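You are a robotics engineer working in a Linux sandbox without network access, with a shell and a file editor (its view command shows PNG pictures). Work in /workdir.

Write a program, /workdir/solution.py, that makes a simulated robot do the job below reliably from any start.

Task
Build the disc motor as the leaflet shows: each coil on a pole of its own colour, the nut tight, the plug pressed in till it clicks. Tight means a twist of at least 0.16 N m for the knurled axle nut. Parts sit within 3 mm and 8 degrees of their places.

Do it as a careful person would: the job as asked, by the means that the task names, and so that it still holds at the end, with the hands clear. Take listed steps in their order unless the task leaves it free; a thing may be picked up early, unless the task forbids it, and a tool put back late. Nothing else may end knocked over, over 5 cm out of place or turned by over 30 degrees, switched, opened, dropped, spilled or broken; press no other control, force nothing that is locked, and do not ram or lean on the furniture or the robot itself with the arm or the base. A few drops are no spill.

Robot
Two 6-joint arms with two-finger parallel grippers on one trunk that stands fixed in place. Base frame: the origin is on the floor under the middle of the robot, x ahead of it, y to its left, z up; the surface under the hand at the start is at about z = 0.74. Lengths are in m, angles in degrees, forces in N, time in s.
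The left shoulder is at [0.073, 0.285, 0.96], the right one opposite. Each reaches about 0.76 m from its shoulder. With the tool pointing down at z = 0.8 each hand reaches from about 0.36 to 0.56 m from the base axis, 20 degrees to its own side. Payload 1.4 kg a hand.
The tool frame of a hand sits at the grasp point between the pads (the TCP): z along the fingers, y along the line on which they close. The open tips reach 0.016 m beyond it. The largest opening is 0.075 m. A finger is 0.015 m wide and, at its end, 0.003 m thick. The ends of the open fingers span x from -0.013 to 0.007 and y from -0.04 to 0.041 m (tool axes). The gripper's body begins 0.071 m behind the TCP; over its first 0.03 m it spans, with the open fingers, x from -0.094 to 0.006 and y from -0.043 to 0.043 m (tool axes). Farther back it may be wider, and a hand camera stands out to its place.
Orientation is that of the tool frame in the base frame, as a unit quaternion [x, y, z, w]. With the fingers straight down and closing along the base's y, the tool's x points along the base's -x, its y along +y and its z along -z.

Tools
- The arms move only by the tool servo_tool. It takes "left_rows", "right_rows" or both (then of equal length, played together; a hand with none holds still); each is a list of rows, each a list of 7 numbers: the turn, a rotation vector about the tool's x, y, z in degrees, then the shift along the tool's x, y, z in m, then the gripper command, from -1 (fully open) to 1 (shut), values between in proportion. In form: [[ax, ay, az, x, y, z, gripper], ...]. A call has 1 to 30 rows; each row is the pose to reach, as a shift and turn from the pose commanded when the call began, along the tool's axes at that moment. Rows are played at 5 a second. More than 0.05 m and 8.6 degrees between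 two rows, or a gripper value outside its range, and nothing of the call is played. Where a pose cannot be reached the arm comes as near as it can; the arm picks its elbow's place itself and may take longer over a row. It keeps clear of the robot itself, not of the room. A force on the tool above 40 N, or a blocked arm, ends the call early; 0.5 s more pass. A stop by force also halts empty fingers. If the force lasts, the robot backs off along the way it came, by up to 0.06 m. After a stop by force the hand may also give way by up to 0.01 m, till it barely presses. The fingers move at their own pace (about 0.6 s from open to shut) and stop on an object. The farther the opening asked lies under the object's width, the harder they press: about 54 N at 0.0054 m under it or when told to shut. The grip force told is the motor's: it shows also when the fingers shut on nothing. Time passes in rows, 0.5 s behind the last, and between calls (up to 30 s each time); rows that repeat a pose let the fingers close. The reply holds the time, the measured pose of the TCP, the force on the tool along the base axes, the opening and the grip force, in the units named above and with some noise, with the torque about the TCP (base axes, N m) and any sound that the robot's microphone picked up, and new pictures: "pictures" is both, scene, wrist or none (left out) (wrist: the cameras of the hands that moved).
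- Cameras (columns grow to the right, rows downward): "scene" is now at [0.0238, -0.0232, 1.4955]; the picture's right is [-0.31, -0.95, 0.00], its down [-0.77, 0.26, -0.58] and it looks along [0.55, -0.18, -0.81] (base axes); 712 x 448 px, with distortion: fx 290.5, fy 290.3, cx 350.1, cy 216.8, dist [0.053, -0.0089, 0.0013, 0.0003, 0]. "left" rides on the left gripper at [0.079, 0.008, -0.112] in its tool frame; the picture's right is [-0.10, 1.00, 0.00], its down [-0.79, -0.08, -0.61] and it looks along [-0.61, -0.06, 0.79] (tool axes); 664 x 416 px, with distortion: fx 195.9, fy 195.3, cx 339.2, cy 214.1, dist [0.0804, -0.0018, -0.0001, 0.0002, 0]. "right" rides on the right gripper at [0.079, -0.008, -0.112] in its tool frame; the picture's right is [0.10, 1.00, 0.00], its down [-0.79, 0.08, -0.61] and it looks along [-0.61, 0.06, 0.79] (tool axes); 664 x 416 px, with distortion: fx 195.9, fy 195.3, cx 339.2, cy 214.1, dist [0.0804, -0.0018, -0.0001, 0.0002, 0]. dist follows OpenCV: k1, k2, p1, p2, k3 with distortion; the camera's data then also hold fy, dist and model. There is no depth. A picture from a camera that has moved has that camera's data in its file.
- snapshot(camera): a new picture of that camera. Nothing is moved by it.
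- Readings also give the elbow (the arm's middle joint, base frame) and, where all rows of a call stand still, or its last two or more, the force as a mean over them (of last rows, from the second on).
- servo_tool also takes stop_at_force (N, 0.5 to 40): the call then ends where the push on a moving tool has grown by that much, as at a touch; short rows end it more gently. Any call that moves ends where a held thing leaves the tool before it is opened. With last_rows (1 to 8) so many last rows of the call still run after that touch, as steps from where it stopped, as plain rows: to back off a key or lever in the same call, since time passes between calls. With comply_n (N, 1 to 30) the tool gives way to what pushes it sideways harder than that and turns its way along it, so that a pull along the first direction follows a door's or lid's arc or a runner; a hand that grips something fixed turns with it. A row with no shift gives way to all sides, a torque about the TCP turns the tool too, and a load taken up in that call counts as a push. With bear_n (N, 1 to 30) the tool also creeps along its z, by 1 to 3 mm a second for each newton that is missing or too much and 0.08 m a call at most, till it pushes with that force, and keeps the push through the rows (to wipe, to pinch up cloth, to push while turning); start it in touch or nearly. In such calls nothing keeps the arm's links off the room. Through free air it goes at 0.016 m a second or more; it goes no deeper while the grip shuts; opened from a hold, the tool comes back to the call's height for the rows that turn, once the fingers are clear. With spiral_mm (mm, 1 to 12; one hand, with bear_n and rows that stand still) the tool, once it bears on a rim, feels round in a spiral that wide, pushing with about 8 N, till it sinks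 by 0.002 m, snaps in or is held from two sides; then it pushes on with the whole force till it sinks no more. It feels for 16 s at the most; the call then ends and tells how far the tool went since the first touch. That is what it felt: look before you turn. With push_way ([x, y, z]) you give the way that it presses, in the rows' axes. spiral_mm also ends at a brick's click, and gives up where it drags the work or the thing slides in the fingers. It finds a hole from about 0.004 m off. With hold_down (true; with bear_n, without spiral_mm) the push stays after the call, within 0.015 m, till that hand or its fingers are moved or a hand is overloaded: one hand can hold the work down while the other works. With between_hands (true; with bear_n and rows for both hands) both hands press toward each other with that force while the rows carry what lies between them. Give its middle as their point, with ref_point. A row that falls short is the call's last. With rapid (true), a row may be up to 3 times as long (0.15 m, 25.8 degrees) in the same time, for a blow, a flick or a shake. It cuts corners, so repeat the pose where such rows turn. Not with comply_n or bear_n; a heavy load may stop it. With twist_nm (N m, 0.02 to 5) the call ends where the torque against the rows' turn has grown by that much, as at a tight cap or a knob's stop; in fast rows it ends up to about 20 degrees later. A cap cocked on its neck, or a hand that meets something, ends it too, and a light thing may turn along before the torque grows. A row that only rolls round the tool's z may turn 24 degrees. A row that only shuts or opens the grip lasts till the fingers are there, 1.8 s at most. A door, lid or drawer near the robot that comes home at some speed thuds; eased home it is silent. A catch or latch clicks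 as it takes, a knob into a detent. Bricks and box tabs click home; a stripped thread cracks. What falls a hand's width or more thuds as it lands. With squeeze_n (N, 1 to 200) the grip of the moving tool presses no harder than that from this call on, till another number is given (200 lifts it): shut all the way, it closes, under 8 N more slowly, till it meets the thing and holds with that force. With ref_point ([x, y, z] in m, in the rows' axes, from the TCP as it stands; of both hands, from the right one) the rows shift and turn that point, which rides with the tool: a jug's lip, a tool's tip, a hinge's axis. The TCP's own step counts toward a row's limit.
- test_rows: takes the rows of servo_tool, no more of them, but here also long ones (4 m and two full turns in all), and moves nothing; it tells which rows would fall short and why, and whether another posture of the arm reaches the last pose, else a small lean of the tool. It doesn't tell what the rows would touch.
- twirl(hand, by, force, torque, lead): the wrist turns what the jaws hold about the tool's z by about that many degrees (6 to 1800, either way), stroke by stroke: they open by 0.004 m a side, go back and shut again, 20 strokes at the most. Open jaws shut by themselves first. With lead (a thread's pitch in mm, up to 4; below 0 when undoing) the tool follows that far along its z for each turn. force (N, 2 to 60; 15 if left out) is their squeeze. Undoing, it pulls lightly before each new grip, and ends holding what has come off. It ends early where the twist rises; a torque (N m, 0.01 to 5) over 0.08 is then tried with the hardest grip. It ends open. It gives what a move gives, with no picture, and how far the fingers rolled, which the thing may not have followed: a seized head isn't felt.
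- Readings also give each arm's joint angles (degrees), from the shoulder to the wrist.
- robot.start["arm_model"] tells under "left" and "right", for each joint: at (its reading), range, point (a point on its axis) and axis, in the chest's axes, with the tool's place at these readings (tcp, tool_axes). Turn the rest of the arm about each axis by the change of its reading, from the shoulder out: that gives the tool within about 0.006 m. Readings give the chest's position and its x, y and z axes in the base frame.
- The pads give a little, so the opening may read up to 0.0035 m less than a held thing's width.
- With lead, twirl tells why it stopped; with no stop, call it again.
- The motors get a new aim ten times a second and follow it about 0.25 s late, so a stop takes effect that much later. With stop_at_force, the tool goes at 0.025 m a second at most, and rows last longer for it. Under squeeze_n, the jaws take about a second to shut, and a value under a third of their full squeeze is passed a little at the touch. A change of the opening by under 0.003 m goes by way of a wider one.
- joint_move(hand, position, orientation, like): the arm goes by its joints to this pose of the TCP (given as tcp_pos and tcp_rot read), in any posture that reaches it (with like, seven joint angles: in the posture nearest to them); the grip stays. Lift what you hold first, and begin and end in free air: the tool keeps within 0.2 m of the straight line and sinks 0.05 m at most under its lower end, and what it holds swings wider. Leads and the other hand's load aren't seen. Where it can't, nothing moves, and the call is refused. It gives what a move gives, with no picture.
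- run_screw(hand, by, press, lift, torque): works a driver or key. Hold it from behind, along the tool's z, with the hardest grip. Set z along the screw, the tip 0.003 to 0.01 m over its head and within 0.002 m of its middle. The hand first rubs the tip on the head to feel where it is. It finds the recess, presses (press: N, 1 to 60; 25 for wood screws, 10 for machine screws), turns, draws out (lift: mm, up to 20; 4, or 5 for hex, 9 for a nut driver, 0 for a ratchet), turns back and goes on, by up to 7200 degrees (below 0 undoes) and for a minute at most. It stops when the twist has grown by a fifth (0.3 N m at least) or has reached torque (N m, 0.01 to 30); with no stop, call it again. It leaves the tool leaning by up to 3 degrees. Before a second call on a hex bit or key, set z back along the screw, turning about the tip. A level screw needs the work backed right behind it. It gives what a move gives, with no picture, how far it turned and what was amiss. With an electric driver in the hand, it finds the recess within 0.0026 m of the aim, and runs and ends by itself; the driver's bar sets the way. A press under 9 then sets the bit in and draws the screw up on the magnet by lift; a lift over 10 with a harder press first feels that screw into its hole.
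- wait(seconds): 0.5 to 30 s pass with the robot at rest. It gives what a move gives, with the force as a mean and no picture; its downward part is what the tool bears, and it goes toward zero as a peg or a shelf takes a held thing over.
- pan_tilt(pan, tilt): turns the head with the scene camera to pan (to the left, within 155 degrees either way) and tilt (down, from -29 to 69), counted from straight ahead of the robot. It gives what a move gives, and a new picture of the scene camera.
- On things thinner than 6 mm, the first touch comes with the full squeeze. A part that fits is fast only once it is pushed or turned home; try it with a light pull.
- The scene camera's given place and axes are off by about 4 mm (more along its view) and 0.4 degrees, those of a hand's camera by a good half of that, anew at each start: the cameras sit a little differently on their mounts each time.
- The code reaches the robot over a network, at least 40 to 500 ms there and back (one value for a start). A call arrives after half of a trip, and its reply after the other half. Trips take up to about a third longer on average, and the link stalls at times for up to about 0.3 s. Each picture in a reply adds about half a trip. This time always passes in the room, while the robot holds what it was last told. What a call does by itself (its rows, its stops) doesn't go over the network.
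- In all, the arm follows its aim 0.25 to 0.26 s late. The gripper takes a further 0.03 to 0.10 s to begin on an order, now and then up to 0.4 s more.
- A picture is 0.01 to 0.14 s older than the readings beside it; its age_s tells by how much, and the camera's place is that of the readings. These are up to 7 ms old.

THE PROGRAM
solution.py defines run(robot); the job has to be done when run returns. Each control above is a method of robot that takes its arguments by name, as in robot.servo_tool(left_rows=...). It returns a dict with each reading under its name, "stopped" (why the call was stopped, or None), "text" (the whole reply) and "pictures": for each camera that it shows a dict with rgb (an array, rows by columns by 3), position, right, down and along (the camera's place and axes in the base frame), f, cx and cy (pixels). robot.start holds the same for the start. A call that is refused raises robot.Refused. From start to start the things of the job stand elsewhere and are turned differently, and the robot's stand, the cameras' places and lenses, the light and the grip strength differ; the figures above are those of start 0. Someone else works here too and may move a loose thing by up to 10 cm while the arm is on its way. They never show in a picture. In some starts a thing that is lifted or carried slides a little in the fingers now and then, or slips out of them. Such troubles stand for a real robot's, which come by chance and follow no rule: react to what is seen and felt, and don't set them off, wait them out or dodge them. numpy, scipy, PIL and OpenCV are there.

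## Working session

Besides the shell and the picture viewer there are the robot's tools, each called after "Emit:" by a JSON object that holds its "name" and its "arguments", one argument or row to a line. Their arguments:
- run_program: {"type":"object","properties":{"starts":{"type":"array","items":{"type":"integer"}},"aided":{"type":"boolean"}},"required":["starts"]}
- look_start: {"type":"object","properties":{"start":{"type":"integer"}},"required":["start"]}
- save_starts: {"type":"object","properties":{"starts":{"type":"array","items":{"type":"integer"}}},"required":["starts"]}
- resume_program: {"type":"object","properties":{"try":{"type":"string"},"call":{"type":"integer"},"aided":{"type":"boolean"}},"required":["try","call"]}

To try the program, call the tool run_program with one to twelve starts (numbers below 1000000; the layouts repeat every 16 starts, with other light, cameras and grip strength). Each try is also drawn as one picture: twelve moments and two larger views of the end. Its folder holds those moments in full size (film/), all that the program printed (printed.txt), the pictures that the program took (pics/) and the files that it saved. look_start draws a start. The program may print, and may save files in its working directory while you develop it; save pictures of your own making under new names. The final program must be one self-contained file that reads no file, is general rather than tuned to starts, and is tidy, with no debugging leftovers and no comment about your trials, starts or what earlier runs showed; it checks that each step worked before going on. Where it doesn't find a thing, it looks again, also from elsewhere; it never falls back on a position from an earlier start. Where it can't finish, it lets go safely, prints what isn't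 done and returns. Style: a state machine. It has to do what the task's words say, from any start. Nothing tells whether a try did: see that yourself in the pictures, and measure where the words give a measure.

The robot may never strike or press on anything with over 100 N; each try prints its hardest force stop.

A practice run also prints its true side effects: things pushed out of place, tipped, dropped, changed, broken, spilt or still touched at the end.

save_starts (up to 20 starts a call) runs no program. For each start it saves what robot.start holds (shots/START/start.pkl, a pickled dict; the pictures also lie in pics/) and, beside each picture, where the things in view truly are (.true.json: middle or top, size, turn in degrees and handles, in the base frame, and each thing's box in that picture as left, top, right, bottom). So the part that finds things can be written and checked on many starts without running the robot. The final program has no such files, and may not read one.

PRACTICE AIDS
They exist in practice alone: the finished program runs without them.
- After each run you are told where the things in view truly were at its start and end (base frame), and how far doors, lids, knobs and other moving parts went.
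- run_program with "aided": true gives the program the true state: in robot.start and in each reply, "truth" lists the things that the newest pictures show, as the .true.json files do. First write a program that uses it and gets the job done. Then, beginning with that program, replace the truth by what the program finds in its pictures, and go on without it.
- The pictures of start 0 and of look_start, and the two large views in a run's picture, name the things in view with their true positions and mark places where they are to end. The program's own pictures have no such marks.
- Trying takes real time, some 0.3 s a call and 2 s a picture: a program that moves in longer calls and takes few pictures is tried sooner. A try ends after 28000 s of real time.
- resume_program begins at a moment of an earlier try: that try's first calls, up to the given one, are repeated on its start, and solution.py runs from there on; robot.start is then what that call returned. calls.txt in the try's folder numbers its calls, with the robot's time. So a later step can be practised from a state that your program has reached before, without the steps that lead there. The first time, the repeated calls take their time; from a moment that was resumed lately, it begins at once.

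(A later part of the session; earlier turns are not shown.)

```bash
cd /workdir && cat src/a_geometry.py src/c_kinematics.py src/d_models.py
```

```text
from collections import Counter
from copy import copy
from functools import lru_cache
from itertools import pairwise, product

import cv2
import numpy as np
from scipy.linalg import block_diag
from scipy.spatial.transform import Rotation

MM = 1e-3
DEG = np.pi / 180
X_AXIS, Y_AXIS, UP = np.eye(3)
TABLE = 0.74


# ---------------------------------------------------------------- geometry

def turn(vector):
    """Rotation matrix of a rotation vector."""
    return cv2.Rodrigues(np.asarray(vector, float))[0]


def turn_vector(matrix):
    return Rotation.from_matrix(matrix).as_rotvec()


def frame(position=(0, 0, 0), rotation=None):
    pose = np.eye(4)
    pose[:3, 3] = position
    if rotation is not None:
        pose[:3, :3] = rotation
    return pose


def inverse(pose):
    return frame(-pose[:3, :3].T @ pose[:3, 3], pose[:3, :3].T)


def apply(pose, points):
    return np.asarray(points) @ pose[:3, :3].T + pose[:3, 3]


def shifted(pose, shift):
    return frame(pose[:3, 3] + shift, pose[:3, :3])


def nudged(pose, twist):
    """The pose shifted by twist[:3] and turned about its own origin by twist[3:], both in base axes."""
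    return frame(pose[:3, 3] + twist[:3], turn(twist[3:]) @ pose[:3, :3])


def twist_between(start, end):
    return np.r_[end[:3, 3] - start[:3, 3], turn_vector(end[:3, :3] @ start[:3, :3].T)]


def steps_between(start, end, step=0.012):
    """Poses along the straight way from start to end, at most step and 5 degrees apart."""
    twist = twist_between(start, end)
    count = int(np.ceil(max(norm(twist[:3]) / step, norm(twist[3:]) / (5 * DEG), 1)))
    return [nudged(start, twist * (index + 1) / count) for index in range(count)]


def displacement(start, end, lever=0.06):
    """How far points of a body this big lie apart between two poses."""
    return norm(twist_between(start, end) * np.repeat([1, lever], 3))


def norm(vector):
    return float(np.linalg.norm(vector))


def unit(vector):
    return vector / np.maximum(np.linalg.norm(vector, axis=-1, keepdims=True), 1e-12)


def wrap(angle, period=2 * np.pi):
    return (angle + period / 2) % period - period / 2


def level(azimuth):
    return np.array([np.cos(azimuth), np.sin(azimuth), 0.0])


def azimuth_of(vector):
    return float(np.arctan2(vector[1], vector[0]))


def angle_between(a, b):
    return float(np.arctan2(norm(np.cross(a, b)), a @ b))


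def swing(a, b):
    """The shortest rotation that takes direction a to direction b."""
    axis = np.cross(a, b)
    return turn(unit(axis) * angle_between(a, b))


def standing(position, yaw=0.0):
    return frame(position, turn(UP * yaw))


def attitude(heading, pitch, bank=0.0):
    """Tool axes with the fingers leaning by pitch toward the heading, the camera behind them."""
    return turn(UP * heading) @ turn(-Y_AXIS * pitch) @ turn(X_AXIS * bank) @ np.diag([-1.0, 1.0, -1.0])


def covariance(rotation, spreads):
    """Covariance of a twist in base axes, from its spreads along and about these axes."""
    axes = np.kron(np.eye(2), rotation)
    return axes @ np.diag(np.square(spreads)) @ axes.T


def carry(offset):
    """Matrix that restates a twist about a point that lies at this offset."""
    matrix = np.eye(6)
    matrix[:3, 3:] = np.cross(np.eye(3), offset).T
    return matrix


# ---------------------------------------------------------------- kinematics

def spin(axis, angles):
    """Rotation matrices about a coordinate axis, one for each angle."""
    i, j = (axis + 1) % 3, (axis + 2) % 3
    matrices = np.zeros(np.shape(angles) + (3, 3))
    matrices[..., axis, axis] = 1
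    matrices[..., i, i] = matrices[..., j, j] = np.cos(angles)
    matrices[..., j, i] = np.sin(angles)
    matrices[..., i, j] = -np.sin(angles)
    return matrices


class Linkage:
    """Closed-form kinematics of one arm. Joints: yaw, shoulder, elbow bend, wrist pitch, wrist side, roll."""

    TOOL = np.array([[0.0, 0, 1], [0, 1, 0], [-1, 0, 0]])

    def __init__(self, start, hand):
        model = start["arm_model"][hand]
        points, axes = np.array(model["point"]) + start["chest position"], np.array(model["axis"])
        self.base = np.r_[points[0, :2], points[1, 2]]
        self.reach_out = norm(points[1] - self.base)
        self.upper, self.fore = norm(points[3] - points[1]), norm(points[4] - points[3])
        link = unit(np.cross(axes[4], axes[5]))
        link *= np.sign(link @ (points[6] - points[4]))
        self.link = link @ (points[5] - points[4])
        wrist = points[4] + self.link * link
        self.tip = np.array(model["tool_axes"]) @ (np.add(model["tcp"], start["chest position"]) - wrist)
        crook = np.radians(model["at"][3]) - angle_between(points[3] - points[1], points[4] - points[3])
        ranges = np.radians(model["range"])
        yaw = np.abs(ranges[0]).min()
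        self.limits = np.array([[-yaw, yaw], ranges[1], [0, ranges[3, 1] - crook], ranges[4] + crook,
                                ranges[5] - np.pi / 2, ranges[6]])

    def forward(self, joints):
        yaw, shoulder, bend, pitch, side, roll = np.moveaxis(joints, -1, 0)
        slopes = (shoulder, shoulder + bend, shoulder + bend + pitch)
        lengths = (self.upper, self.fore, self.link)
        out = self.reach_out + sum(length * np.sin(slope) for length, slope in zip(lengths, slopes))
        up = sum(length * np.cos(slope) for length, slope in zip(lengths, slopes))
        poses = np.tile(np.eye(4), np.shape(yaw) + (1, 1))
        poses[..., :3, :3] = spin(2, yaw) @ spin(1, slopes[2] - np.pi / 2) @ spin(2, side) @ spin(0, roll) @ self.TOOL
        poses[..., :3, 3] = (self.base + np.stack([out * np.cos(yaw), out * np.sin(yaw), up], -1)
                             + poses[..., :3, :3] @ self.tip)
        return poses

    def backward(self, poses):
        """Joints for tool poses; the bend is below zero by how far a pose is out of reach."""
        wrist = poses[..., :3, 3] - poses[..., :3, :3] @ self.tip - self.base
        yaw = np.arctan2(wrist[..., 1], wrist[..., 0])
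        local = spin(2, -yaw) @ poses[..., :3, :3] @ self.TOOL.T
        slope = np.arctan2(-local[..., 2, 0], local[..., 0, 0]) + np.pi / 2
        side = np.arcsin(np.clip(local[..., 1, 0], -1, 1))
        roll = np.arctan2(-local[..., 1, 2], local[..., 1, 1])
        out = np.hypot(wrist[..., 0], wrist[..., 1]) - self.reach_out - self.link * np.sin(slope)
        up = wrist[..., 2] - self.link * np.cos(slope)
        cosine = (out ** 2 + up ** 2 - self.upper ** 2 - self.fore ** 2) / (2 * self.upper * self.fore)
        bend = np.arccos(np.clip(cosine, -1, 1))
        shoulder = np.arctan2(out, up) - np.arctan2(self.fore * np.sin(bend), self.upper + self.fore * np.cos(bend))
        return np.stack([yaw, shoulder, bend - np.maximum(cosine - 1, 0), slope - shoulder - bend, side, roll], -1)

    def slack(self, joints):
        """How far the tightest joint is from its limit."""
        return np.minimum(joints - self.limits[:, 0], self.limits[:, 1] - joints).min(-1)


# ---------------------------------------------------------------- the things on the bench (sizes in millimetres)

CUES = {"red": RED, "yellow": YELLOW, "blue": BLUE}
POLE_COLOURS = ("blue", "red", "yellow") * 3
POLES = [47 * level((40 * k - 10) * DEG)[:2] for k in range(9)]
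POLE_FOOT, POLE_TOP, SHOULDER, SHAFT_TOP, AXLE_TOP = 21.1, 47.2, 49.0, 94.5, 108.4
SOCKET, SOCKET_FOOT, SOCKET_FLOOR, SOCKET_TOP = (101.9, 0.0), 24.8, 26.8, 34.1
TRAY_TOP, PEG_TOP = 10.0, 16.0
BEARING_PEGS = [(-64, -32), (-64, 32)]


def stator_shape():
    """The motor's base: origin under the axle, x toward the socket."""
    shape = Shape()
    for at, colour in zip(POLES, POLE_COLOURS):
        shape.ring(4.75, POLE_TOP, CUES[colour], 12, at)
        shape.ring(15.1, POLE_FOOT, CUES[colour], 24, at)
        shape.cylinder(6.9, POLE_FOOT + 3, POLE_TOP - 1.5, at, ANY, 4)
    shape.box((-84, -84, 0), (124, 84, 12.8))
    shape.box((-81, -81, 0), (121, 81, 16))
    shape.rectangle((-84.9, -84.9), (124.9, 84.9), 12.85, DARK, 6, facing=-1)
    for at in product((-70, 70), repeat=2):
        shape.ring(4.9, 17.1, BRIGHT, 12, at)
        shape.ring(2, 17.1, DARK, 6, at)
    for half, height, cue, step, facing in (((17.8, 26), SOCKET_FOOT, DARK, 4, -1), ((17.6, 25.8), 16.1, DARK, 4, 1),
                                            ((8.65, 16.55), SOCKET_TOP, BRIGHT, 2, 0), ((4.1, 12.4), SOCKET_TOP, DARK, 2, 0)):
        shape.rectangle(np.subtract(SOCKET, half), np.add(SOCKET, half), height, cue, step, facing)
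        shape.box((*np.subtract(SOCKET, half), 0), (*np.add(SOCKET, half), height))
    shape.cylinder(64, 0, POLE_FOOT - 0.1)
    shape.cylinder(8.9, POLE_FOOT, SHOULDER, cue=ANY)
    shape.ring(9, SHOULDER, BRIGHT, 20)
    shape.cylinder(5.85, SHOULDER, SHAFT_TOP, cue=ANY, count=16)
    shape.cylinder(4.8, SHAFT_TOP, AXLE_TOP - 1, cue=ANY, count=6)
    shape.ring(3.9, AXLE_TOP, ANY, 16)
    return shape


def tray_shape(half, pegs, holder=None):
    """A flat tray with pegs (place, radius, top) and perhaps a holder for the plug."""
    shape = Shape()
    shape.rectangle(np.negative(half), half, TRAY_TOP, ANY, 6)
    shape.box((*np.negative(half), 0), (*half, TRAY_TOP))
    for at, radius, top in pegs:
        shape.cylinder(radius, TRAY_TOP, top, at)
        shape.ring(radius, TRAY_TOP, DARK, 12, at)
    if holder:
        shape.box((*np.subtract(holder, (8, 16)), TRAY_TOP), (*np.add(holder, (8, 16)), PEG_TOP))
    return shape


def coil_shape(cue):
    shape = Shape()
    shape.cylinder(13.06, -9.5, 9.5, cue=ANY, count=10)
    for end in (-1, 1):
        shape.cylinder(14, 9.5 * end, 12 * end)
        shape.ring(14, 11.8 * end, cue, 48)
        shape.ring(7.39, 12 * end, DARK, 28, facing=end)
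        shape.ring(13.1, 3.3 * end, ANY, 24)
    return shape


def sleeve_shape(radius, bore, height, cue):
    shape = Shape()
    shape.cylinder(radius, -height / 2, height / 2, cue=cue, count=10)
    for end in (-1, 1):
        shape.ring(radius, (height / 2 - 0.4) * end, cue, 40)
        shape.ring(bore, height / 2 * end, DARK, 28, facing=end)
    return shape


def bearing_shape():
    shape = Shape()
    shape.cylinder(15.7, -5, 5, cue=ANY, count=6)
    for end in (-1, 1):
        shape.ring(15.7, 4.5 * end, ANY, 48)
        shape.ring(13.35, 5 * end, DARK, 48, facing=end)
        shape.ring(9.0, 5 * end, BRIGHT, 36, facing=end)
        shape.ring(6.7, 5 * end, DARK, 24, facing=end)
    return shape


def rotor_shape():
    shape = Shape()
    shape.cylinder(62.2, -18, -13)
    shape.ring(62.5, -13, ANY, 90)
    shape.ring(62.3, -18, ANY, 90)
    shape.ring(29, -12, ANY, 48)
    shape.cylinder(21.9, -12, 17.4, cue=ANY, count=10)
    shape.ring(22.3, 17.4, ANY, 48)
    shape.ring(12, 17.4, DARK, 32)
    return shape


def nut_shape():
    shape = Shape()
    shape.cylinder(16, -2.1, 8, cue=RED)
    shape.cylinder(9, -8, -2.1)
    shape.ring(15.7, 8, RED, 48)
    shape.ring(16, -2.1, RED, 48)
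    shape.ring(5, 8, DARK, 20, facing=1)
    return shape


def plug_shape():
    shape = Shape()
    for half, low, high, count in (((7.9, 15.7), -6.2, 13.9, 10), ((4, 12), -14.8, -6.2, 6)):
        shape.box((*np.negative(half), low), (*half, high))
        shape.rectangle(np.negative(half), half, low, ANY, 2)
        for corner in product((-1, 1), repeat=2):
            shape.line((*np.multiply(corner, half), low), (*np.multiply(corner, half), high), (*corner, 0), ANY, count)
    shape.rectangle((-7.6, -15.45), (7.6, 15.45), 13.9, ANY, 2)
    for y in (-8.9, 0, 8.9):
        shape.ring(1.7, 15.1, DARK, 12, (0, y), facing=1)
    return shape


class Kind:
    """A kind of part. Its frame lies at its middle, z along its axis.

    spans are the widths that the fingers may close on, along its y and then its x; grip is the height
    above its middle at which they take it.
    """

    def __init__(self, name, tint, shape, radius, height, spans, grip, reversible=True):
        self.name, self.tint, self.shape, self.reversible = name, tint, shape, reversible
        self.radius, self.height, self.grip = radius * MM, height * MM, grip * MM
        self.spans = [span * MM for span in spans]
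        self.round = len(spans) == 1

    def depth(self, axis):
        """How far it reaches below its middle when its axis points this way."""
        rise = min(abs(axis[2]), 1.0)
        return self.height / 2 * rise + (self.radius if self.round else self.spans[1] / 2) * np.sqrt(1 - rise ** 2)


COILS = {colour: Kind(colour + " coil", colour, coil_shape(cue), 14, 24, [28], 9) for colour, cue in CUES.items()}
BEARING = Kind("bearing", "steel", bearing_shape(), 16, 10, [32], 3.5)
SPACER = Kind("spacer", "black", sleeve_shape(9.25, 6.7, 12, DARK), 9.25, 12, [18.5], 5.5)
ROTOR = Kind("rotor", "disc", rotor_shape(), 63, 36, [44], 11, reversible=False)
COLLAR = Kind("collar", "yellow", sleeve_shape(9.25, 7.0, 15, YELLOW), 9.25, 15, [18.5], 5.5)
NUT = Kind("nut", "red", nut_shape(), 16, 16, [32], 6.5, reversible=False)
PLUG = Kind("plug", "white", plug_shape(), 17.5, 30, [32, 16], 8, reversible=False)
KINDS = [*COILS.values(), BEARING, SPACER, ROTOR, COLLAR, NUT, PLUG]

STATOR = stator_shape()
COIL_TRAY = tray_shape((84, 84), [(at, 5.5, PEG_TOP) for at in product((-58, 0, 58), repeat=2)])
PARTS_TRAY = tray_shape((90.7, 59.5), [(at, radius, top) for at in BEARING_PEGS + [(0, -32), (0, 32), (64, -32)]
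                                       for radius, top in ((8.3, PEG_TOP), (4.2, 20))], holder=(64, 32))
```

```bash
cd /workdir && cat src/b_vision.py; cat tail.py hooks.py lg dev.py
```

```text
# ---------------------------------------------------------------- pictures and edge fitting

class View:
    """A picture, its lens, and the place its camera is believed to have."""

    def __init__(self, picture):
        self.rgb = np.ascontiguousarray(picture["rgb"][:, :, :3]).astype(np.float32)
        self.focal = np.array([picture["f"], picture.get("fy", picture["f"])], float)
        self.centre = np.array([picture["cx"], picture["cy"]], float)
        self.lens = np.asarray(picture.get("dist", np.zeros(5)), float)
        axes = np.column_stack([picture["right"], picture["down"], picture["along"]])
        self.pose = frame(picture["position"], Rotation.from_matrix(axes).as_matrix())
        self.size = np.array(self.rgb.shape[1::-1])
        self.blocked = np.zeros(self.rgb.shape[:2], bool)
        self.smooth = cv2.GaussianBlur(self.rgb, (0, 0), 0.6)

    @property
    def eye(self):
        return self.pose[:3, 3]

    def pixels(self, local):
        """Pixels of points in the camera's own axes."""
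        depth = np.maximum(local[..., 2], 1e-3)
        x, y = np.clip(local[..., 0] / depth, -3, 3), np.clip(local[..., 1] / depth, -3, 3)
        k1, k2, p1, p2, k3 = self.lens
        r2 = np.minimum(x * x + y * y, 4.0)
        gain = 1 + r2 * (k1 + r2 * (k2 + r2 * k3))
        bent = np.stack([x * gain + 2 * p1 * x * y + p2 * (r2 + 2 * x * x),
                         y * gain + p1 * (r2 + 2 * y * y) + 2 * p2 * x * y], -1)
        return bent * self.focal + self.centre

    def project(self, points):
        return self.pixels(apply(inverse(self.pose), points))

    def rays(self, pixels):
        matrix = np.array([[self.focal[0], 0, self.centre[0]], [0, self.focal[1], self.centre[1]], [0, 0, 1]])
        flat = cv2.undistortPointsIter(np.asarray(pixels, float).reshape(-1, 1, 2), matrix, self.lens, None, None,
                                       (cv2.TERM_CRITERIA_COUNT, 20, 0)).reshape(-1, 2)
        return unit(np.c_[flat, np.ones(len(flat))] @ self.pose[:3, :3].T).reshape(np.shape(pixels)[:-1] + (3,))

    def on_level(self, pixels, height):
        """Where the rays through these pixels meet a level plane."""
        rays = self.rays(pixels)
        return self.eye + rays * (height - self.eye[2]) / np.minimum(rays[..., 2:], -1e-3)

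    def shows(self, pixels, masked=True):
        inside = np.all((pixels >= 3) & (pixels <= self.size - 4), -1)
        at = np.clip(np.rint(pixels).astype(int), 0, self.size - 1)
        return inside & ~self.blocked[at[..., 1], at[..., 0]] if masked else inside

    def sample(self, pixels, image=None):
        image = self.smooth if image is None else image
        grid = np.asarray(pixels, np.float32).reshape(-1, 2)
        count = len(grid)
        grid = np.r_[grid, np.zeros((-count % 512, 2), np.float32)].reshape(-1, 512, 2)
        values = cv2.remap(image, grid, None, cv2.INTER_LINEAR, borderMode=cv2.BORDER_REPLICATE)
        return values.reshape((-1,) + image.shape[2:])[:count].reshape(np.shape(pixels)[:-1] + image.shape[2:])


# A cue is the mix of red, green and blue that is higher on the inner side of an edge; ANY takes every change.
RED = (0.8, -0.4, -0.4)
YELLOW = (0.45, 0.35, -0.8)
BLUE = (-0.45, -0.35, 0.8)
BRIGHT = (0.33, 0.34, 0.33)
DARK = (-0.33, -0.34, -0.33)
ANY = (0.0, 0.0, 0.0)
EDGE_NOISE = 0.6  # pixels


class Shape:
    """A body as upright cylinders and boxes, with the edges that a picture can show of it. Built in millimetres."""

    def __init__(self):
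        self.cylinders = np.zeros((0, 5))
        self.boxes = np.zeros((0, 6))
        self.marks = np.zeros((0, 15))
        self.flanks = []

    def add_marks(self, points, tangents, outward, cue, facing=None):
        columns = [points * MM, tangents, outward, cue, np.zeros(3) if facing is None else facing]
        self.marks = np.r_[self.marks, np.hstack([np.broadcast_to(c, (len(points), 3)) for c in columns])]

    def ring(self, radius, height, cue, count=32, at=(0, 0), facing=0):
        """A level circle; facing +1 or -1 keeps it to views from above or below."""
        angles = (np.arange(count) + 0.5) * 2 * np.pi / count
        radial = np.c_[np.cos(angles), np.sin(angles), np.zeros(count)]
        self.add_marks(radial * radius + [*at, height], np.cross(UP, radial), radial, cue, UP * facing)

    def line(self, start, end, outward, cue, count=12, facing=None):
        start, end = np.array(start, float), np.array(end, float)
        steps = np.linspace(0.08, 0.92, count)[:, None]
        self.add_marks(start + steps * (end - start), unit(end - start), outward, cue, facing)

    def rectangle(self, low, high, height, cue, step, facing=0):
        """A level outline; facing +1 or -1 keeps it to the sides that face toward or away from the eye."""
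        corners = [(low[0], low[1]), (high[0], low[1]), (high[0], high[1]), (low[0], high[1])]
        for a, b in zip(corners, corners[1:] + corners[:1]):
            way = np.r_[np.subtract(b, a), 0]
            outward = unit(np.cross(way, UP))
            self.line([*a, height], [*b, height], outward, cue, max(4, int(norm(way) / step)), outward * facing)

    def cylinder(self, radius, low, high, at=(0, 0), cue=None, count=8):
        """A solid cylinder; with a cue, its two outlines count as edges."""
        low, high = sorted((low, high))
        self.cylinders = np.r_[self.cylinders, np.array([[*at, radius, low, high]]) * MM]
        if cue is not None:
            heights = np.linspace(low, high, count + 2)[1:-1]
            self.flanks.append((np.array([*at, 0.0]) * MM, radius * MM, heights * MM, cue))

    def box(self, low, high):
        self.boxes = np.r_[self.boxes, np.array([[*low, *high]]) * MM]

    def hides(self, points, eye, inset=0.35 * MM):
        """Which of these points the solids hide from the eye; all in the shape's own axes."""
        ray = eye - points
        ray = np.where(np.abs(ray) < 1e-9, 1e-9, ray)
        hidden = np.zeros(len(points), bool)
        if len(self.cylinders):
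            c = self.cylinders
            off = points[:, None, :2] - c[:, :2]
            a = (ray[:, :2] ** 2).sum(1)[:, None]
            b = (off * ray[:, None, :2]).sum(2)
            root = b * b - a * ((off ** 2).sum(2) - (c[:, 2] - inset) ** 2)
            half = np.sqrt(np.maximum(root, 0))
            low = (c[:, 3] + inset / 2 - points[:, 2:]) / ray[:, 2:]
            high = (c[:, 4] - inset / 2 - points[:, 2:]) / ray[:, 2:]
            enter = np.maximum(np.maximum((-b - half) / a, np.minimum(low, high)), 0)
            leave = np.minimum(np.minimum((-b + half) / a, np.maximum(low, high)), 1)
            hidden |= ((root > 0) & (enter < leave)).any(1)
        if len(self.boxes):
            low = (self.boxes[:, :3] + inset - points[:, None]) / ray[:, None]
            high = (self.boxes[:, 3:] - inset - points[:, None]) / ray[:, None]
            enter = np.maximum(np.minimum(low, high).max(2), 0)
            hidden |= (enter < np.minimum(np.maximum(low, high).min(2), 1)).any(1)
        return hidden

    def edges(self, eye):
        """The marks seen from this eye: rows of point, tangent, outward way, cue and facing."""
        blocks = [self.marks]
        for centre, radius, heights, cue in self.flanks:
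            toward = (eye - centre) * [1, 1, 0]
            if norm(toward) > 1.3 * radius:
                spread = np.arccos(radius / norm(toward))
                for side in (-spread, spread):
                    radial = level(azimuth_of(toward) + side)
                    block = np.tile(np.r_[centre + radial * radius, UP, radial, cue, 0, 0, 0], (len(heights), 1))
                    block[:, 2] = heights
                    blocks.append(block)
        marks = np.vstack(blocks)
        marks = marks[((eye - marks[:, :3]) * marks[:, 12:15]).sum(1) >= 0]
        return marks[~self.hides(marks[:, :3], eye)]


class Trace:
    """The visible edges of a shape as they fall in a picture."""

    def __init__(self, view, shape, pose, others=(), masked=True):
        marks = shape.edges(apply(inverse(pose), view.eye))
        points = apply(pose, marks[:, :3])
        keep = (points - view.eye) @ view.pose[:3, 2] > 0.02
        for other, other_pose in others:
            back = inverse(other_pose)
            keep &= ~other.hides(apply(back, points), apply(back, view.eye), -0.7 * MM)
        pixels = view.project(points)
        keep &= view.shows(pixels, masked)
        marks, self.points, self.pixels = marks[keep], points[keep], pixels[keep]
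        along = unit(view.project(self.points + 1e-4 * marks[:, 3:6] @ pose[:3, :3].T) - self.pixels)
        outward = view.project(self.points + 1e-4 * marks[:, 6:9] @ pose[:3, :3].T) - self.pixels
        normals = along[:, ::-1] * [1, -1]
        self.normals = normals * np.where((normals * outward).sum(1) < 0, -1, 1)[:, None]
        self.cues, self.marks = marks[:, 9:12], marks

    def __len__(self):
        return len(self.points)

    def strength(self, drop):
        """How well colour drops across the edges (marks by tries by colours) answer the cues."""
        cued = np.einsum("ntc,nc->nt", drop, self.cues)
        return np.where(self.cues.any(1)[:, None], cued, 0.5 * np.linalg.norm(drop, axis=2))

    def measure(self, view, reach):
        """Offset along each normal to the best edge within reach, and that edge's strength."""
        steps = np.arange(-reach - 1.5, reach + 1.51, 0.5)
        profile = view.sample(self.pixels[:, None] + steps[:, None] * self.normals[:, None])
        strength = self.strength(profile[:, :-4] - profile[:, 4:])
        steps = steps[2:-2]
        middle = strength[:, 1:-1]
        peaks = (middle >= strength[:, :-2]) & (middle > strength[:, 2:])
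        merit = np.where(peaks, np.sqrt(np.maximum(middle, 0)) * np.exp(-0.5 * (steps[1:-1] / reach) ** 2), 0)
        best = merit.argmax(1) + 1
        rows = np.arange(len(best))
        before, peak, after = strength[rows, best - 1], strength[rows, best], strength[rows, best + 1]
        offset = steps[best] + 0.25 * (before - after) / np.minimum(before - 2 * peak + after, -1e-6)
        found = merit.max(1) > 0
        return np.where(found, offset, 0), np.where(found, peak, 0)

    def best_shift(self, view, reach, step=1.5, masked=True):
        """The shift of the whole trace that fits the picture best, and its score from 0 to 1."""
        line = np.arange(-reach, reach + 1e-6, step)
        shifts = np.stack(np.meshgrid(line, line), -1).reshape(-1, 2)
        at = self.pixels[:, None] + shifts
        across = self.normals[:, None] * step
        strength = self.strength(view.sample(at - across) - view.sample(at + across))
        seen = view.shows(at, masked)
        score = (np.tanh(strength / 25) * seen).sum(0) / np.maximum(seen.sum(0), 0.6 * len(self))
        score -= 0.03 * (shifts ** 2).sum(1) / reach ** 2
        return shifts[score.argmax()], float(score.max())

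    def slopes(self, view, origin):
        """How the edges move along their normals with a twist of the body about this origin."""
        gradient = np.stack([((view.project(self.points + 1e-5 * axis) - self.pixels) * self.normals).sum(1)
                             for axis in np.eye(3)], 1) / 1e-5
        return np.c_[gradient, np.cross(self.points - origin, gradient)]


class Fit:
    """A shape's pose in one picture: support is the share of its visible edges that were found."""

    def __init__(self, pose, support=0.0, count=0, information=None):
        self.pose, self.support, self.count = pose, support, count
        self.information = np.zeros((6, 6)) if information is None else information


def fit_shape(view, shape, pose, spread, others=(), reaches=(4, 3, 2, 1.5, 1.5), prior=None, masked=True):
    """Pull a pose onto the picture's edges; spread is the covariance of the twist that the prior pose allows."""
    prior = pose if prior is None else prior
    stiffness = np.linalg.inv(np.diag(np.square(spread)) if np.ndim(spread) == 1 else spread)
    fit = Fit(pose)
    for reach in reaches:
        trace = Trace(view, shape, pose, others, masked)
        if len(trace) < 8:
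            return Fit(pose)
        offset, strength = trace.measure(view, reach)
        slopes = trace.slopes(view, pose[:3, 3])
        trust = np.clip((strength - 3) / 20, 0, 1)
        away, step = twist_between(prior, pose), np.zeros(6)
        for scale in (reach, 0.5 * reach, max(0.3 * reach, 0.45)):
            weight = trust / (1 + ((offset - slopes @ step) / scale) ** 2) ** 2 / EDGE_NOISE ** 2
            information = slopes.T @ (slopes * weight[:, None])
            step = np.linalg.solve(information + stiffness, slopes.T @ (weight * offset) - stiffness @ away)
        pose = nudged(pose, step)
        found = (np.abs(offset - slopes @ step) < 0.8) * np.clip(strength / 12, 0, 1)
        fit = Fit(pose, float(found.mean()), len(trace), information)
    return fit


# ======================================================= development tail
import pickle, time, os, sys, json
np.set_printoptions(precision=1, suppress=True, linewidth=200)
CFG = json.load(open('/workdir/cfg.json'))
LOG = []; T0 = time.time()
class Budget(BaseException): pass
class Spy:
    def __init__(s, robot):
        s.r, s.start, s.Refused, s.calls, s.truth, s.time, s.last, s.own_ = robot, robot.start, robot.Refused, 0, {}, 0, None, 0
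    def __getattr__(s, name):
        if name.startswith('__'): raise AttributeError(name)
        f = getattr(s.r, name)
        def call(**k):
            s.calls += 1
            s.own = getattr(s, 'own_', 0); s.own_ = s.own + 1
            if s.own > CFG.get('budget', 150): raise Budget()
            rep = f(**k); s.last = rep
            s.time = rep.get('time', s.time)
            if rep.get('truth'): s.truth = rep['truth']
            if rep.get('stopped'): say('   stop', name, rep['stopped'])
            odd = [l for l in rep['text'].splitlines() if not l.startswith(('time', 'left_', 'right_', 'chest', 'head pan')) and 'picture' not in l.lower() and 'joints allow' not in l]
            if odd and name != 'snapshot' and name != 'pan_tilt': say('   txt', str(odd)[:400], [k for k in rep if k not in s.start and k not in ('stopped', 'text') and 'allow' not in k])
            return rep
        return call
SPY = None
def say(*a):
    print('[%d %.0f]' % (SPY.calls, SPY.time), *a, file=OUT, flush=True)
def things():
    t = SPY.truth
    return t['things'] if isinstance(t, dict) and 'things' in t else t
def true_rel(job, pos, name):
    """true minus estimated place of a part, in mm, both relative to the stator"""
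    T = things()
    if not T: return None
    st = [t for t in T if 'stator' in t['name']]
    if st: job._st = st[0]
    if not hasattr(job, '_st'): return None
    S = job.bench.stator; yaw = azimuth_of(S[:3, 0]); ty = job._st['yaw'] * DEG
    ty = yaw + wrap(ty - yaw, np.pi)
    St = standing(np.r_[np.array(job._st['centre'][:2]) - .02 * level(ty)[:2], TABLE], ty)
    C = [apply(S @ inverse(St), t['centre']) - pos for t in T if name.split()[-1] in t['name']]
    if not C: return None
    d = min(C, key=norm); h = azimuth_of(job.arm.pose[:3, 2] - job.arm.pose[:3, 0] * 0.5)
    return (turn(-UP * h) @ d / MM)
def keep(tag, **k):
    for n, v in k.items():
        if isinstance(v, View): k[n] = (v.rgb.astype(np.uint8), v.pose.copy(), v.focal, v.centre, v.lens, np.packbits(v.blocked))
    pickle.dump((tag, SPY.calls, k), DUMP); DUMP.flush()
def hook(owner, name, after):
    f = owner[name] if isinstance(owner, dict) else getattr(owner, name)
    def g(*a, **k):
        r = f(*a, **k); after(r, *a, **k); return r
    g.__name__ = name
    if isinstance(owner, dict): owner[name] = g
    else: setattr(owner, name, g)
if CFG.get('exp'): exec(open('/workdir/' + CFG['exp']).read())
exec(open('/workdir/hooks.py').read())
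def run(robot):
    global SPY, OUT, DUMP, JOB
    OUT, DUMP = open('log.txt', 'w'), open('dump.pkl', 'wb')
    SPY = Spy(robot)
    if CFG.get('resume'):
        JOB = U(open(CFG['resume'], 'rb')).load(); SPY.calls = int(CFG['resume'].split('_')[-2])
        JOB.begin = getattr(JOB, CFG.get('state', 'survey'))
    else: JOB = Job(SPY)
    if CFG.get('resume'):
        for k, v in dict(rise=0.0).items(): JOB.__dict__.setdefault(k, v)
        for a in JOB.arms: a.__dict__.setdefault('heard', '')
    if CFG.get('steps'): JOB.steps = [leaflet_steps()[i] for i in CFG['steps']]
    try: JOB.run()
    except Budget: say('BUDGET')
    say('END', [s[0].kind.name for s in JOB.steps], 'wall %.0f cpu %.0f' % (time.time() - T0, time.process_time()))
NAMED = {**{'K' + k.name: k for k in KINDS}, 'S0': STATOR, 'S1': COIL_TRAY, 'S2': PARTS_TRAY}
class P(pickle.Pickler):
    def persistent_id(s, o):
        if isinstance(o, Spy): return 'spy'
        for n, v in NAMED.items():
            if o is v: return n
        if isinstance(o, type) and globals().get(o.__name__) is o: return 'C' + o.__name__
    def reducer_override(s, o):
        if globals().get(type(o).__name__) is type(o) and hasattr(o, '__dict__') and not isinstance(o, dict):
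            import copyreg
            return copyreg._reconstructor, (type(o), object, None), {k: v for k, v in o.__dict__.items() if k != 'begin'}
        return NotImplemented
class U(pickle.Unpickler):
    def find_class(s, m, n):
        if n == '_reconstructor': return lambda c, b, st: c() if c is Counter else object.__new__(c)
        return super().find_class(m, n)
    def persistent_load(s, n):
        return globals().get('SPY') if n == 'spy' else NAMED[n] if n in NAMED else globals()[n[1:]]
def save_state(job, name):
    ch, job.bench.chart = job.bench.chart, (job.bench.chart if name != 'survey' else None)
    P(open('state_%d_%s.pkl' % (SPY.calls, name), 'wb')).dump(job); job.bench.chart = ch
def mm(v): return None if v is None else np.round(v, 1)
def wrap_state(name):
    f = getattr(Job, name)
    def g(job):
        if name in CFG.get('save', ['survey']): save_state(job, name)
        if name == 'survey' and len(job.bench.mounted) >= CFG.get('stop', 99): return None
        t = time.process_time(); say('==', name, job.kind.name if job.steps else '')
        try: return f(job)
        except Setback as e: say('!!', e); raise
    g.__name__ = name; setattr(Job, name, g)
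for _n in 'begin survey calibrate choose inspect grasp carry align enter release verify recover relay drag tighten press withdraw start_thread search retake finish'.split():
    if hasattr(Job, _n): wrap_state(_n)
FITS = []
hook(globals(), 'fit_shape', lambda r, *a, **k: FITS.append(r))
def _sight(r, arm, view, bench, others=(), **k):
    f = FITS[-1]; say('   sight', r is not None, 'sup %.2f n %d' % (f.support, f.count), 'corr', mm(twist_between(arm._before, arm.pose) / ([MM] * 3 + [DEG] * 3)))
    keep('sight', view=view, motor=[(k.name, s) for k, s in bench.mounted], stator=bench.stator if r is None else r, ok=r is not None,
         held=(JOB.kind.name, arm.pose @ JOB.held.pose) if JOB.held else None)
    if JOB.held and r is not None and JOB.target is not None: say('   held true-est', mm(true_rel(JOB, apply(bench.stator @ inverse(r), JOB.carried()[:3, 3]), JOB.kind.name)),
                     'off target', mm((JOB.carried()[:3, 3] - (r @ JOB.target)[:3, 3]) / MM))
hook(Arm, 'sight', _sight)
def _look(r, arm): arm._before = arm.pose
hook(Arm, 'look', _look)
def _locate(r, view, kind, place, floor, *a, **k):
    say('   locate score %.2f' % r[1], 'moved', mm((r[0][:3, 3] - place) / MM), 'tilt %.0f' % (np.arccos(min(1, abs(r[0][2, 2]))) / DEG),
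        'true-est', mm(true_rel(JOB, r[0][:3, 3], kind.name)))
    keep('locate', view=view, kind=kind.name, place=place, floor=floor, pose=r[0], score=r[1])
hook(globals(), 'locate', _locate)
def _hold(r, job, view, held):
    f = r; H = held.pose
    say('   hold w %.1f sup %.2f' % (job.arm.width / MM, f.support), 'at', mm(H[:3, 3] / MM), 'raw', mm(f.pose[:3, 3] / MM),
        'axis', mm(np.array([np.arctan2(-H[0, 2], -H[2, 2]), np.arcsin(H[1, 2])]) / DEG), 'raw', mm(np.array([np.arctan2(-f.pose[0, 2], -f.pose[2, 2]), np.arcsin(f.pose[1, 2])]) / DEG))
    keep('hold', view=view, kind=job.kind.name, mount=job.arm.mount, held=H, raw=f.pose)
hook(Job, 'measure_hold', _hold)
def _plan(r, job, *a, **k):
    r = job.pick
    say('   plan', r.arm and r.arm.hand, 'cost %.1f' % r.cost, 'RELAY' if r.goal else '', r.arm and 'joints %s' % mm(r.arm.joints(r.tool) / DEG), r.arm and 'pitch %.0f' % (np.arccos(-r.tool[2, 2]) / DEG))
hook(Job, 'plan', _plan)
def _glide(r, arm, aim, *a, **k):
    who = sys._getframe(2).f_code.co_name
    if who in ('lower', 'tighten', 'press') or who == 'enter' and CFG.get('verbose'): say('   glide', who, k or '', 'lag', mm(twist_between(aim, arm.reading)[:3] / MM), 'F', mm(arm.force), 'w %.1f' % (arm.width / MM),
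        'off', mm((JOB.carried()[:3, 3] - JOB.over_mouth(0)[:3, 3]) / MM) if JOB.held and JOB.motor is not None else '')
hook(Arm, 'glide', _glide)
def _seated(r, view, bench, stator, seat):
    say('   seated sup %.2f n %d' % (r.support, r.count), mm(((inverse(stator) @ r.pose)[:3, 3] - seat.pose[:3, 3]) / MM), 'true-seat', mm(true_rel(JOB, (bench.stator @ seat.pose)[:3, 3], seat.kind.name)))
    keep('seated', view=view, motor=[(k.name, s) for k, s in bench.mounted], stator=stator, held=(seat.kind.name, r.pose))
hook(globals(), 'seated', _seated)

def _circle(r, arm, radius):
    say('   circle %.1f' % (radius / MM), 'lag', mm(arm.trail / MM), 'F', mm(arm.force), 'off', mm((JOB.carried()[:3, 3] - JOB.over_mouth(0)[:3, 3]) / MM))
hook(Arm, 'circle', _circle)
def _play(r, arm, aims, *a, **k):
    if 'twist_nm' in k: say('   turn n', len(aims), 'lag', mm(twist_between(aims[-1], arm.reading) / ([MM] * 3 + [DEG] * 3)), 'F', mm(arm.force), 'T', np.round(arm.torque * 100), 'w %.1f' % (arm.width / MM), 'rise %.1f' % (JOB.rise / MM), 'pitch %.0f' % (np.arccos(-arm.pose[2, 2]) / DEG),
        [(t['centre'][2], t['yaw']) for t in things() or [] if 'nut' in t['name'] or 'stator' in t['name']])
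hook(Arm, 'play', _play)
#!/bin/bash
# lg run from to [exclude]
awk -v a=$2 -v b=$3 '{n=substr($1,2)+0} n>=a && n<=b' /workdir/runs/$1*/log.txt | grep -v "txt \[\"[a-z]* joints allow" | grep -v "${4:-XXXXX}" | cut -c1-${W:-190}
"""development helpers: loads src/*.py into this namespace"""
import glob,pickle,json,sys,time,os
for _f in sorted(glob.glob('/workdir/src/*.py')): exec(compile(open(_f).read(),_f,'exec'),globals())
np.set_printoptions(precision=2,suppress=True,linewidth=200)
def draw(view,traces,box=None,scale=3,gamma=0.75,flip=True,text=None):
    if box is None:
        P=np.vstack([t.pixels for t in traces]);c=(P.min(0)+P.max(0))/2;w=max((P.max(0)-P.min(0)).max()/2+10,30);box=(*(c-w),*(c+w))
    x0,y0,x1,y1=[int(b) for b in box]
    if scale>20: scale=scale/(x1-x0)
    M=np.array([[scale,0,-x0*scale],[0,scale,-y0*scale]],float)
    im=cv2.warpAffine((255*(view.rgb[:,:,::-1]/255)**gamma).astype(np.uint8),M,(round((x1-x0)*scale),round((y1-y0)*scale)),flags=cv2.INTER_CUBIC)
    for k,t in enumerate(traces):
        for p in t.pixels: cv2.circle(im,tuple(int(v*16) for v in (p-[x0,y0])*scale),16,[(255,0,255),(0,255,0),(255,255,0),(0,128,255)][k%4],-1,cv2.LINE_AA,4)
    if flip: im=im[::-1,::-1].copy()
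    if text: cv2.putText(im,text,(2,12),0,0.42,(0,0,0),3);cv2.putText(im,text,(2,12),0,0.42,(0,255,255),1)
    return im
def sheet(ims,cols,out='/workdir/v/a.png'):
    h=max(i.shape[0] for i in ims);w=max(i.shape[1] for i in ims);cols=min(cols,len(ims))
    M=np.zeros(((len(ims)+cols-1)//cols*h,cols*w,3),np.uint8)
    for k,i in enumerate(ims): M[k//cols*h:k//cols*h+i.shape[0],k%cols*w:k%cols*w+i.shape[1]]=i
    cv2.imwrite(out,M)
def bundle(build,m,fixed,V,spread,iters=8,r0=3):
    """V: list of [view,pose,others]; fits the dict m"""
    keys=[k for k in m if k not in fixed];n=len(keys);m=dict(m)
    for it in range(iters):
        H=np.eye(n)*.3;g=np.zeros(n);res=[];S=build(m);alt=[build({**m,k:m[k]+1e-4}) for k in keys];early=it<iters//2
        for d in V:
            v=d[0];d[1]=fit_shape(v,S,d[1],spread,d[2],reaches=(r0+1,r0,2) if it==0 else (2,1.5)).pose
            tr=Trace(v,S,d[1],d[2]);off,stg=tr.measure(v,r0 if early else 1.5);J=tr.slopes(v,d[1][:3,3]);w=np.clip((stg-3)/20,0,1)/(1+(off/(r0/2 if early else .6))**2)**2
            trs=[Trace(v,a,d[1],d[2]) for a in alt]
            Jm=np.stack([((t.pixels-tr.pixels)*tr.normals).sum(1)/1e-4 if len(t)==len(tr) else 0*off for t in trs],1)
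            Jm=Jm-J@np.linalg.solve(J.T@(J*w[:,None])+np.diag(.1/np.square(spread)),J.T@(Jm*w[:,None]))
            H+=Jm.T@(Jm*w[:,None]);g+=Jm.T@(w*off);res.append(np.c_[tr.marks[:,2]*1e3,off,stg])
        for k,dx in zip(keys,np.linalg.solve(H,g)): m[k]=float(m[k]+dx)
    res=np.vstack(res);print({k:round(v,2) for k,v in m.items()},[(t,round(float(np.median(np.abs(res[(res[:,0].round(1)==t)&(res[:,2]>6),1]))),2),int(np.median(res[res[:,0].round(1)==t,2]))) for t in sorted(set(res[:,0].round(1).tolist())) if (res[:,0].round(1)==t).sum()>len(res)/60])
    return m
def truth(k):
    d={}
    for c in('scene','left','right'):
        for t in json.load(open(f'/workdir/shots/{k}/pics/000_{c}.true.json'))['things']: d[(t['name'],tuple(t['centre']))]=t
    return list(d.values())
def parked(k): return View(pickle.load(open(f'/workdir/data/park{k}.pkl','rb'))[1][0]['pictures']['scene'])
KIND={k.name:k for k in KINDS}
def unview(t):
    rgb,pose,focal,centre,lens,bl=t
    v=View(dict(rgb=rgb,f=focal[0],fy=focal[1],cx=centre[0],cy=centre[1],dist=lens,right=pose[:3,0],down=pose[:3,1],along=pose[:3,2],position=pose[:3,3]))
    v.blocked=np.unpackbits(bl)[:rgb.shape[0]*rgb.shape[1]].reshape(rgb.shape[:2])>0;return v
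def dump(run,lo=0,hi=1e9,tags=None):
    f=open(glob.glob(f'/workdir/runs/{run}*/dump.pkl')[0],'rb');out=[]
    while True:
        try: tag,n,k=pickle.load(f)
        except (EOFError,pickle.UnpicklingError): break
        if n>hi: break
        if n>=lo and (tags is None or tag in tags):
            if 'view' in k: k['view']=unview(k['view'])
            k['tag'],k['n']=tag,n;out.append(k)
    return out
def overlay(k,scale=300,whole=False):
    v=k['view'];T=[]
    if k['tag']=='hold': v.pose=k['mount'];T=[Trace(v,KIND[k['kind']].shape,k['raw'],masked=False)]
    elif k['tag']=='locate': T=[Trace(v,KIND[k['kind']].shape,k['pose'])]
    elif k['tag'] in('sight','seated'):
        O=[(KIND[n].shape,k['stator']@s) for n,s in k['motor']]+([(KIND[k['held'][0]].shape,k['held'][1])] if k['held'] else [])
        T=[Trace(v,STATOR,k['stator'],O)]+[Trace(v,s,p,[o for o in O if o[1] is not p]+[(STATOR,k['stator'])],masked=False) for s,p in O]
    T=[t for t in T if len(t)]
    return draw(v,T,box=(0,0,664,416) if whole or not T else None,scale=scale,text='%s %d'%(k['tag'],k['n']))
```

```bash
cd /workdir && ls runs | tail -30 && ls runs/013_start14 | head -30 && grep -h "seated" runs/010*/log.txt | cut -c1-120 | head -70; cat t_plan.py
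```

```text
004_start2
005_start0
005_start1
005_start2
005_start3
005_start4
005_start5
005_start6
005_start7
006_start10
006_start11
006_start12
006_start13
006_start14
006_start15
006_start8
006_start9
008_start1
008_start3
009_start3
010_start1
010_start12
010_start14
010_start3
011_start14
011_start3
011_start4
011_start9
012_start14
013_start14
calls.txt
dump.pkl
film
film.png
log.txt
pics
printed.txt
solution.py
state_467_survey.pkl
state_532_release.pkl
state_570_survey.pkl
state_589_survey.pkl
state_614_release.pkl
[46 104]    seated sup 0.71 n 100 [ 0.5  0.  -0.2] true-seat [ 0.4 -0.4 -0.1]
[37 83]    seated sup 0.87 n 76 [ 0. -0. -0.] true-seat [-0.6  0.1 -0.1]
[72 159]    seated sup 0.68 n 100 [ 0.7  0.1 -0.1] true-seat [ 0.4 -0.4 -0.1]
[97 209]    seated sup 0.58 n 103 [ 0.1 -0.  -0.4] true-seat [-0.9 -0.3 -0.1]
[126 262]    seated sup 0.84 n 78 [-0.1  0.   0.1] true-seat [-0.9 -0.1 -0.1]
[150 309]    seated sup 0.76 n 79 [-0.2  0.3  0.1] true-seat [-0.2  0.1 -0.1]
[179 364]    seated sup 0.69 n 78 [-0.2 -0.6 -0.2] true-seat [-0.5  1.  -0.1]
[64 106]    seated sup 0.71 n 83 [ 0.3 -0.1 -0.2] true-seat [-0.9  0.2 -0.1]
[103 180]    seated sup 0.69 n 97 [0.1 0.1 0.3] true-seat [-0.   0.3 -0.1]
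[136 242]    seated sup 0.70 n 82 [ 0.   0.3 -0.2] true-seat [-0.6  0.4 -0.1]
[165 290]    seated sup 0.84 n 85 [-0.1 -0.1 -0.2] true-seat [-0.4  0.8 -0.1]
[190 334]    seated sup 0.94 n 57 [ 0.2 -0.1  0. ] true-seat [-0.2  0.5 -0.1]
[218 383]    seated sup 0.81 n 59 [ 0.3  0.4 -0.2] true-seat [-0.2  0.2 -0.1]
[263 447]    seated sup 0.78 n 76 [-0.3  0.2 -0.4] true-seat [-1.2 -0.3 -0.1]
[290 492]    seated sup 0.62 n 91 [ 0.4 -0.   0. ] true-seat [-0.1  0.3 -0.1]
[315 538]    seated sup 0.71 n 85 [0.4 0.8 0.2] true-seat [ 0.   0.5 -0.1]
[349 588]    seated sup 0.87 n 157 [-0.1  0.   0.5] true-seat [0.1 0.3 0. ]
[376 633]    seated sup 0.43 n 66 [ 0.   0.  -0.5] true-seat [0.1 0.3 0. ]
[409 684]    seated sup 0.85 n 158 [-0.2  0.2 -0.2] true-seat [0.1 0.3 0. ]
[440 734]    seated sup 0.48 n 210 [ 0.5 -0.8 -4.5] true-seat [ 1. -0. -1.]
[467 778]    seated sup 0.63 n 62 [-0.3 -0.4 -1.6] true-seat [ 0.1  0.3 -0.5]
from dev import *
class R: pass
def setup(k):
    start,rep=pickle.load(open(f'data/park{k}.pkl','rb'));r=R();r.start=start
    b=Bench();assert b.survey(View(rep[0]['pictures']['scene']))
    return b,[Arm(r,h) for h in('left','right')]

STEPS=leaflet_steps()
if __name__=='__main__':
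  for k in map(int,sys.argv[1:]):
    b,arms=setup(k);print('layout',k)
    for seats in STEPS:
        kind=seats[0].kind;goal=motor_goal(b.stator,seats);n=3 if 'coil' in kind.name else 2 if kind is BEARING else 1
        out=[]
        for s in b.candidates(kind)[:n]:
            t=time.time();room=Room(b,s);pose=frame([*s.position[:2],b.floor(s.position)+kind.height/2+(.006 if kind is BEARING else 0)])
            opts=[p for a in arms for p in picks(a,room,kind,pose,side_grasps(kind))]
            m=best_move(opts,goal,room)
            if m.arm: out.append('%s %.1f p%.0f %.1fs'%(m.arm.hand[0],m.cost,np.degrees(np.arccos(-m.tool[2,2])),time.time()-t))
            else: out.append('NO(pick %.1f)'%min(p.cost for p in opts))
        print('  ',kind.name,len(b.candidates(kind)),out)
        for seat in seats: b.mounted.append((kind,seat.pose))
        for s in b.candidates(kind)[:n]: b.sightings.remove(s)
```

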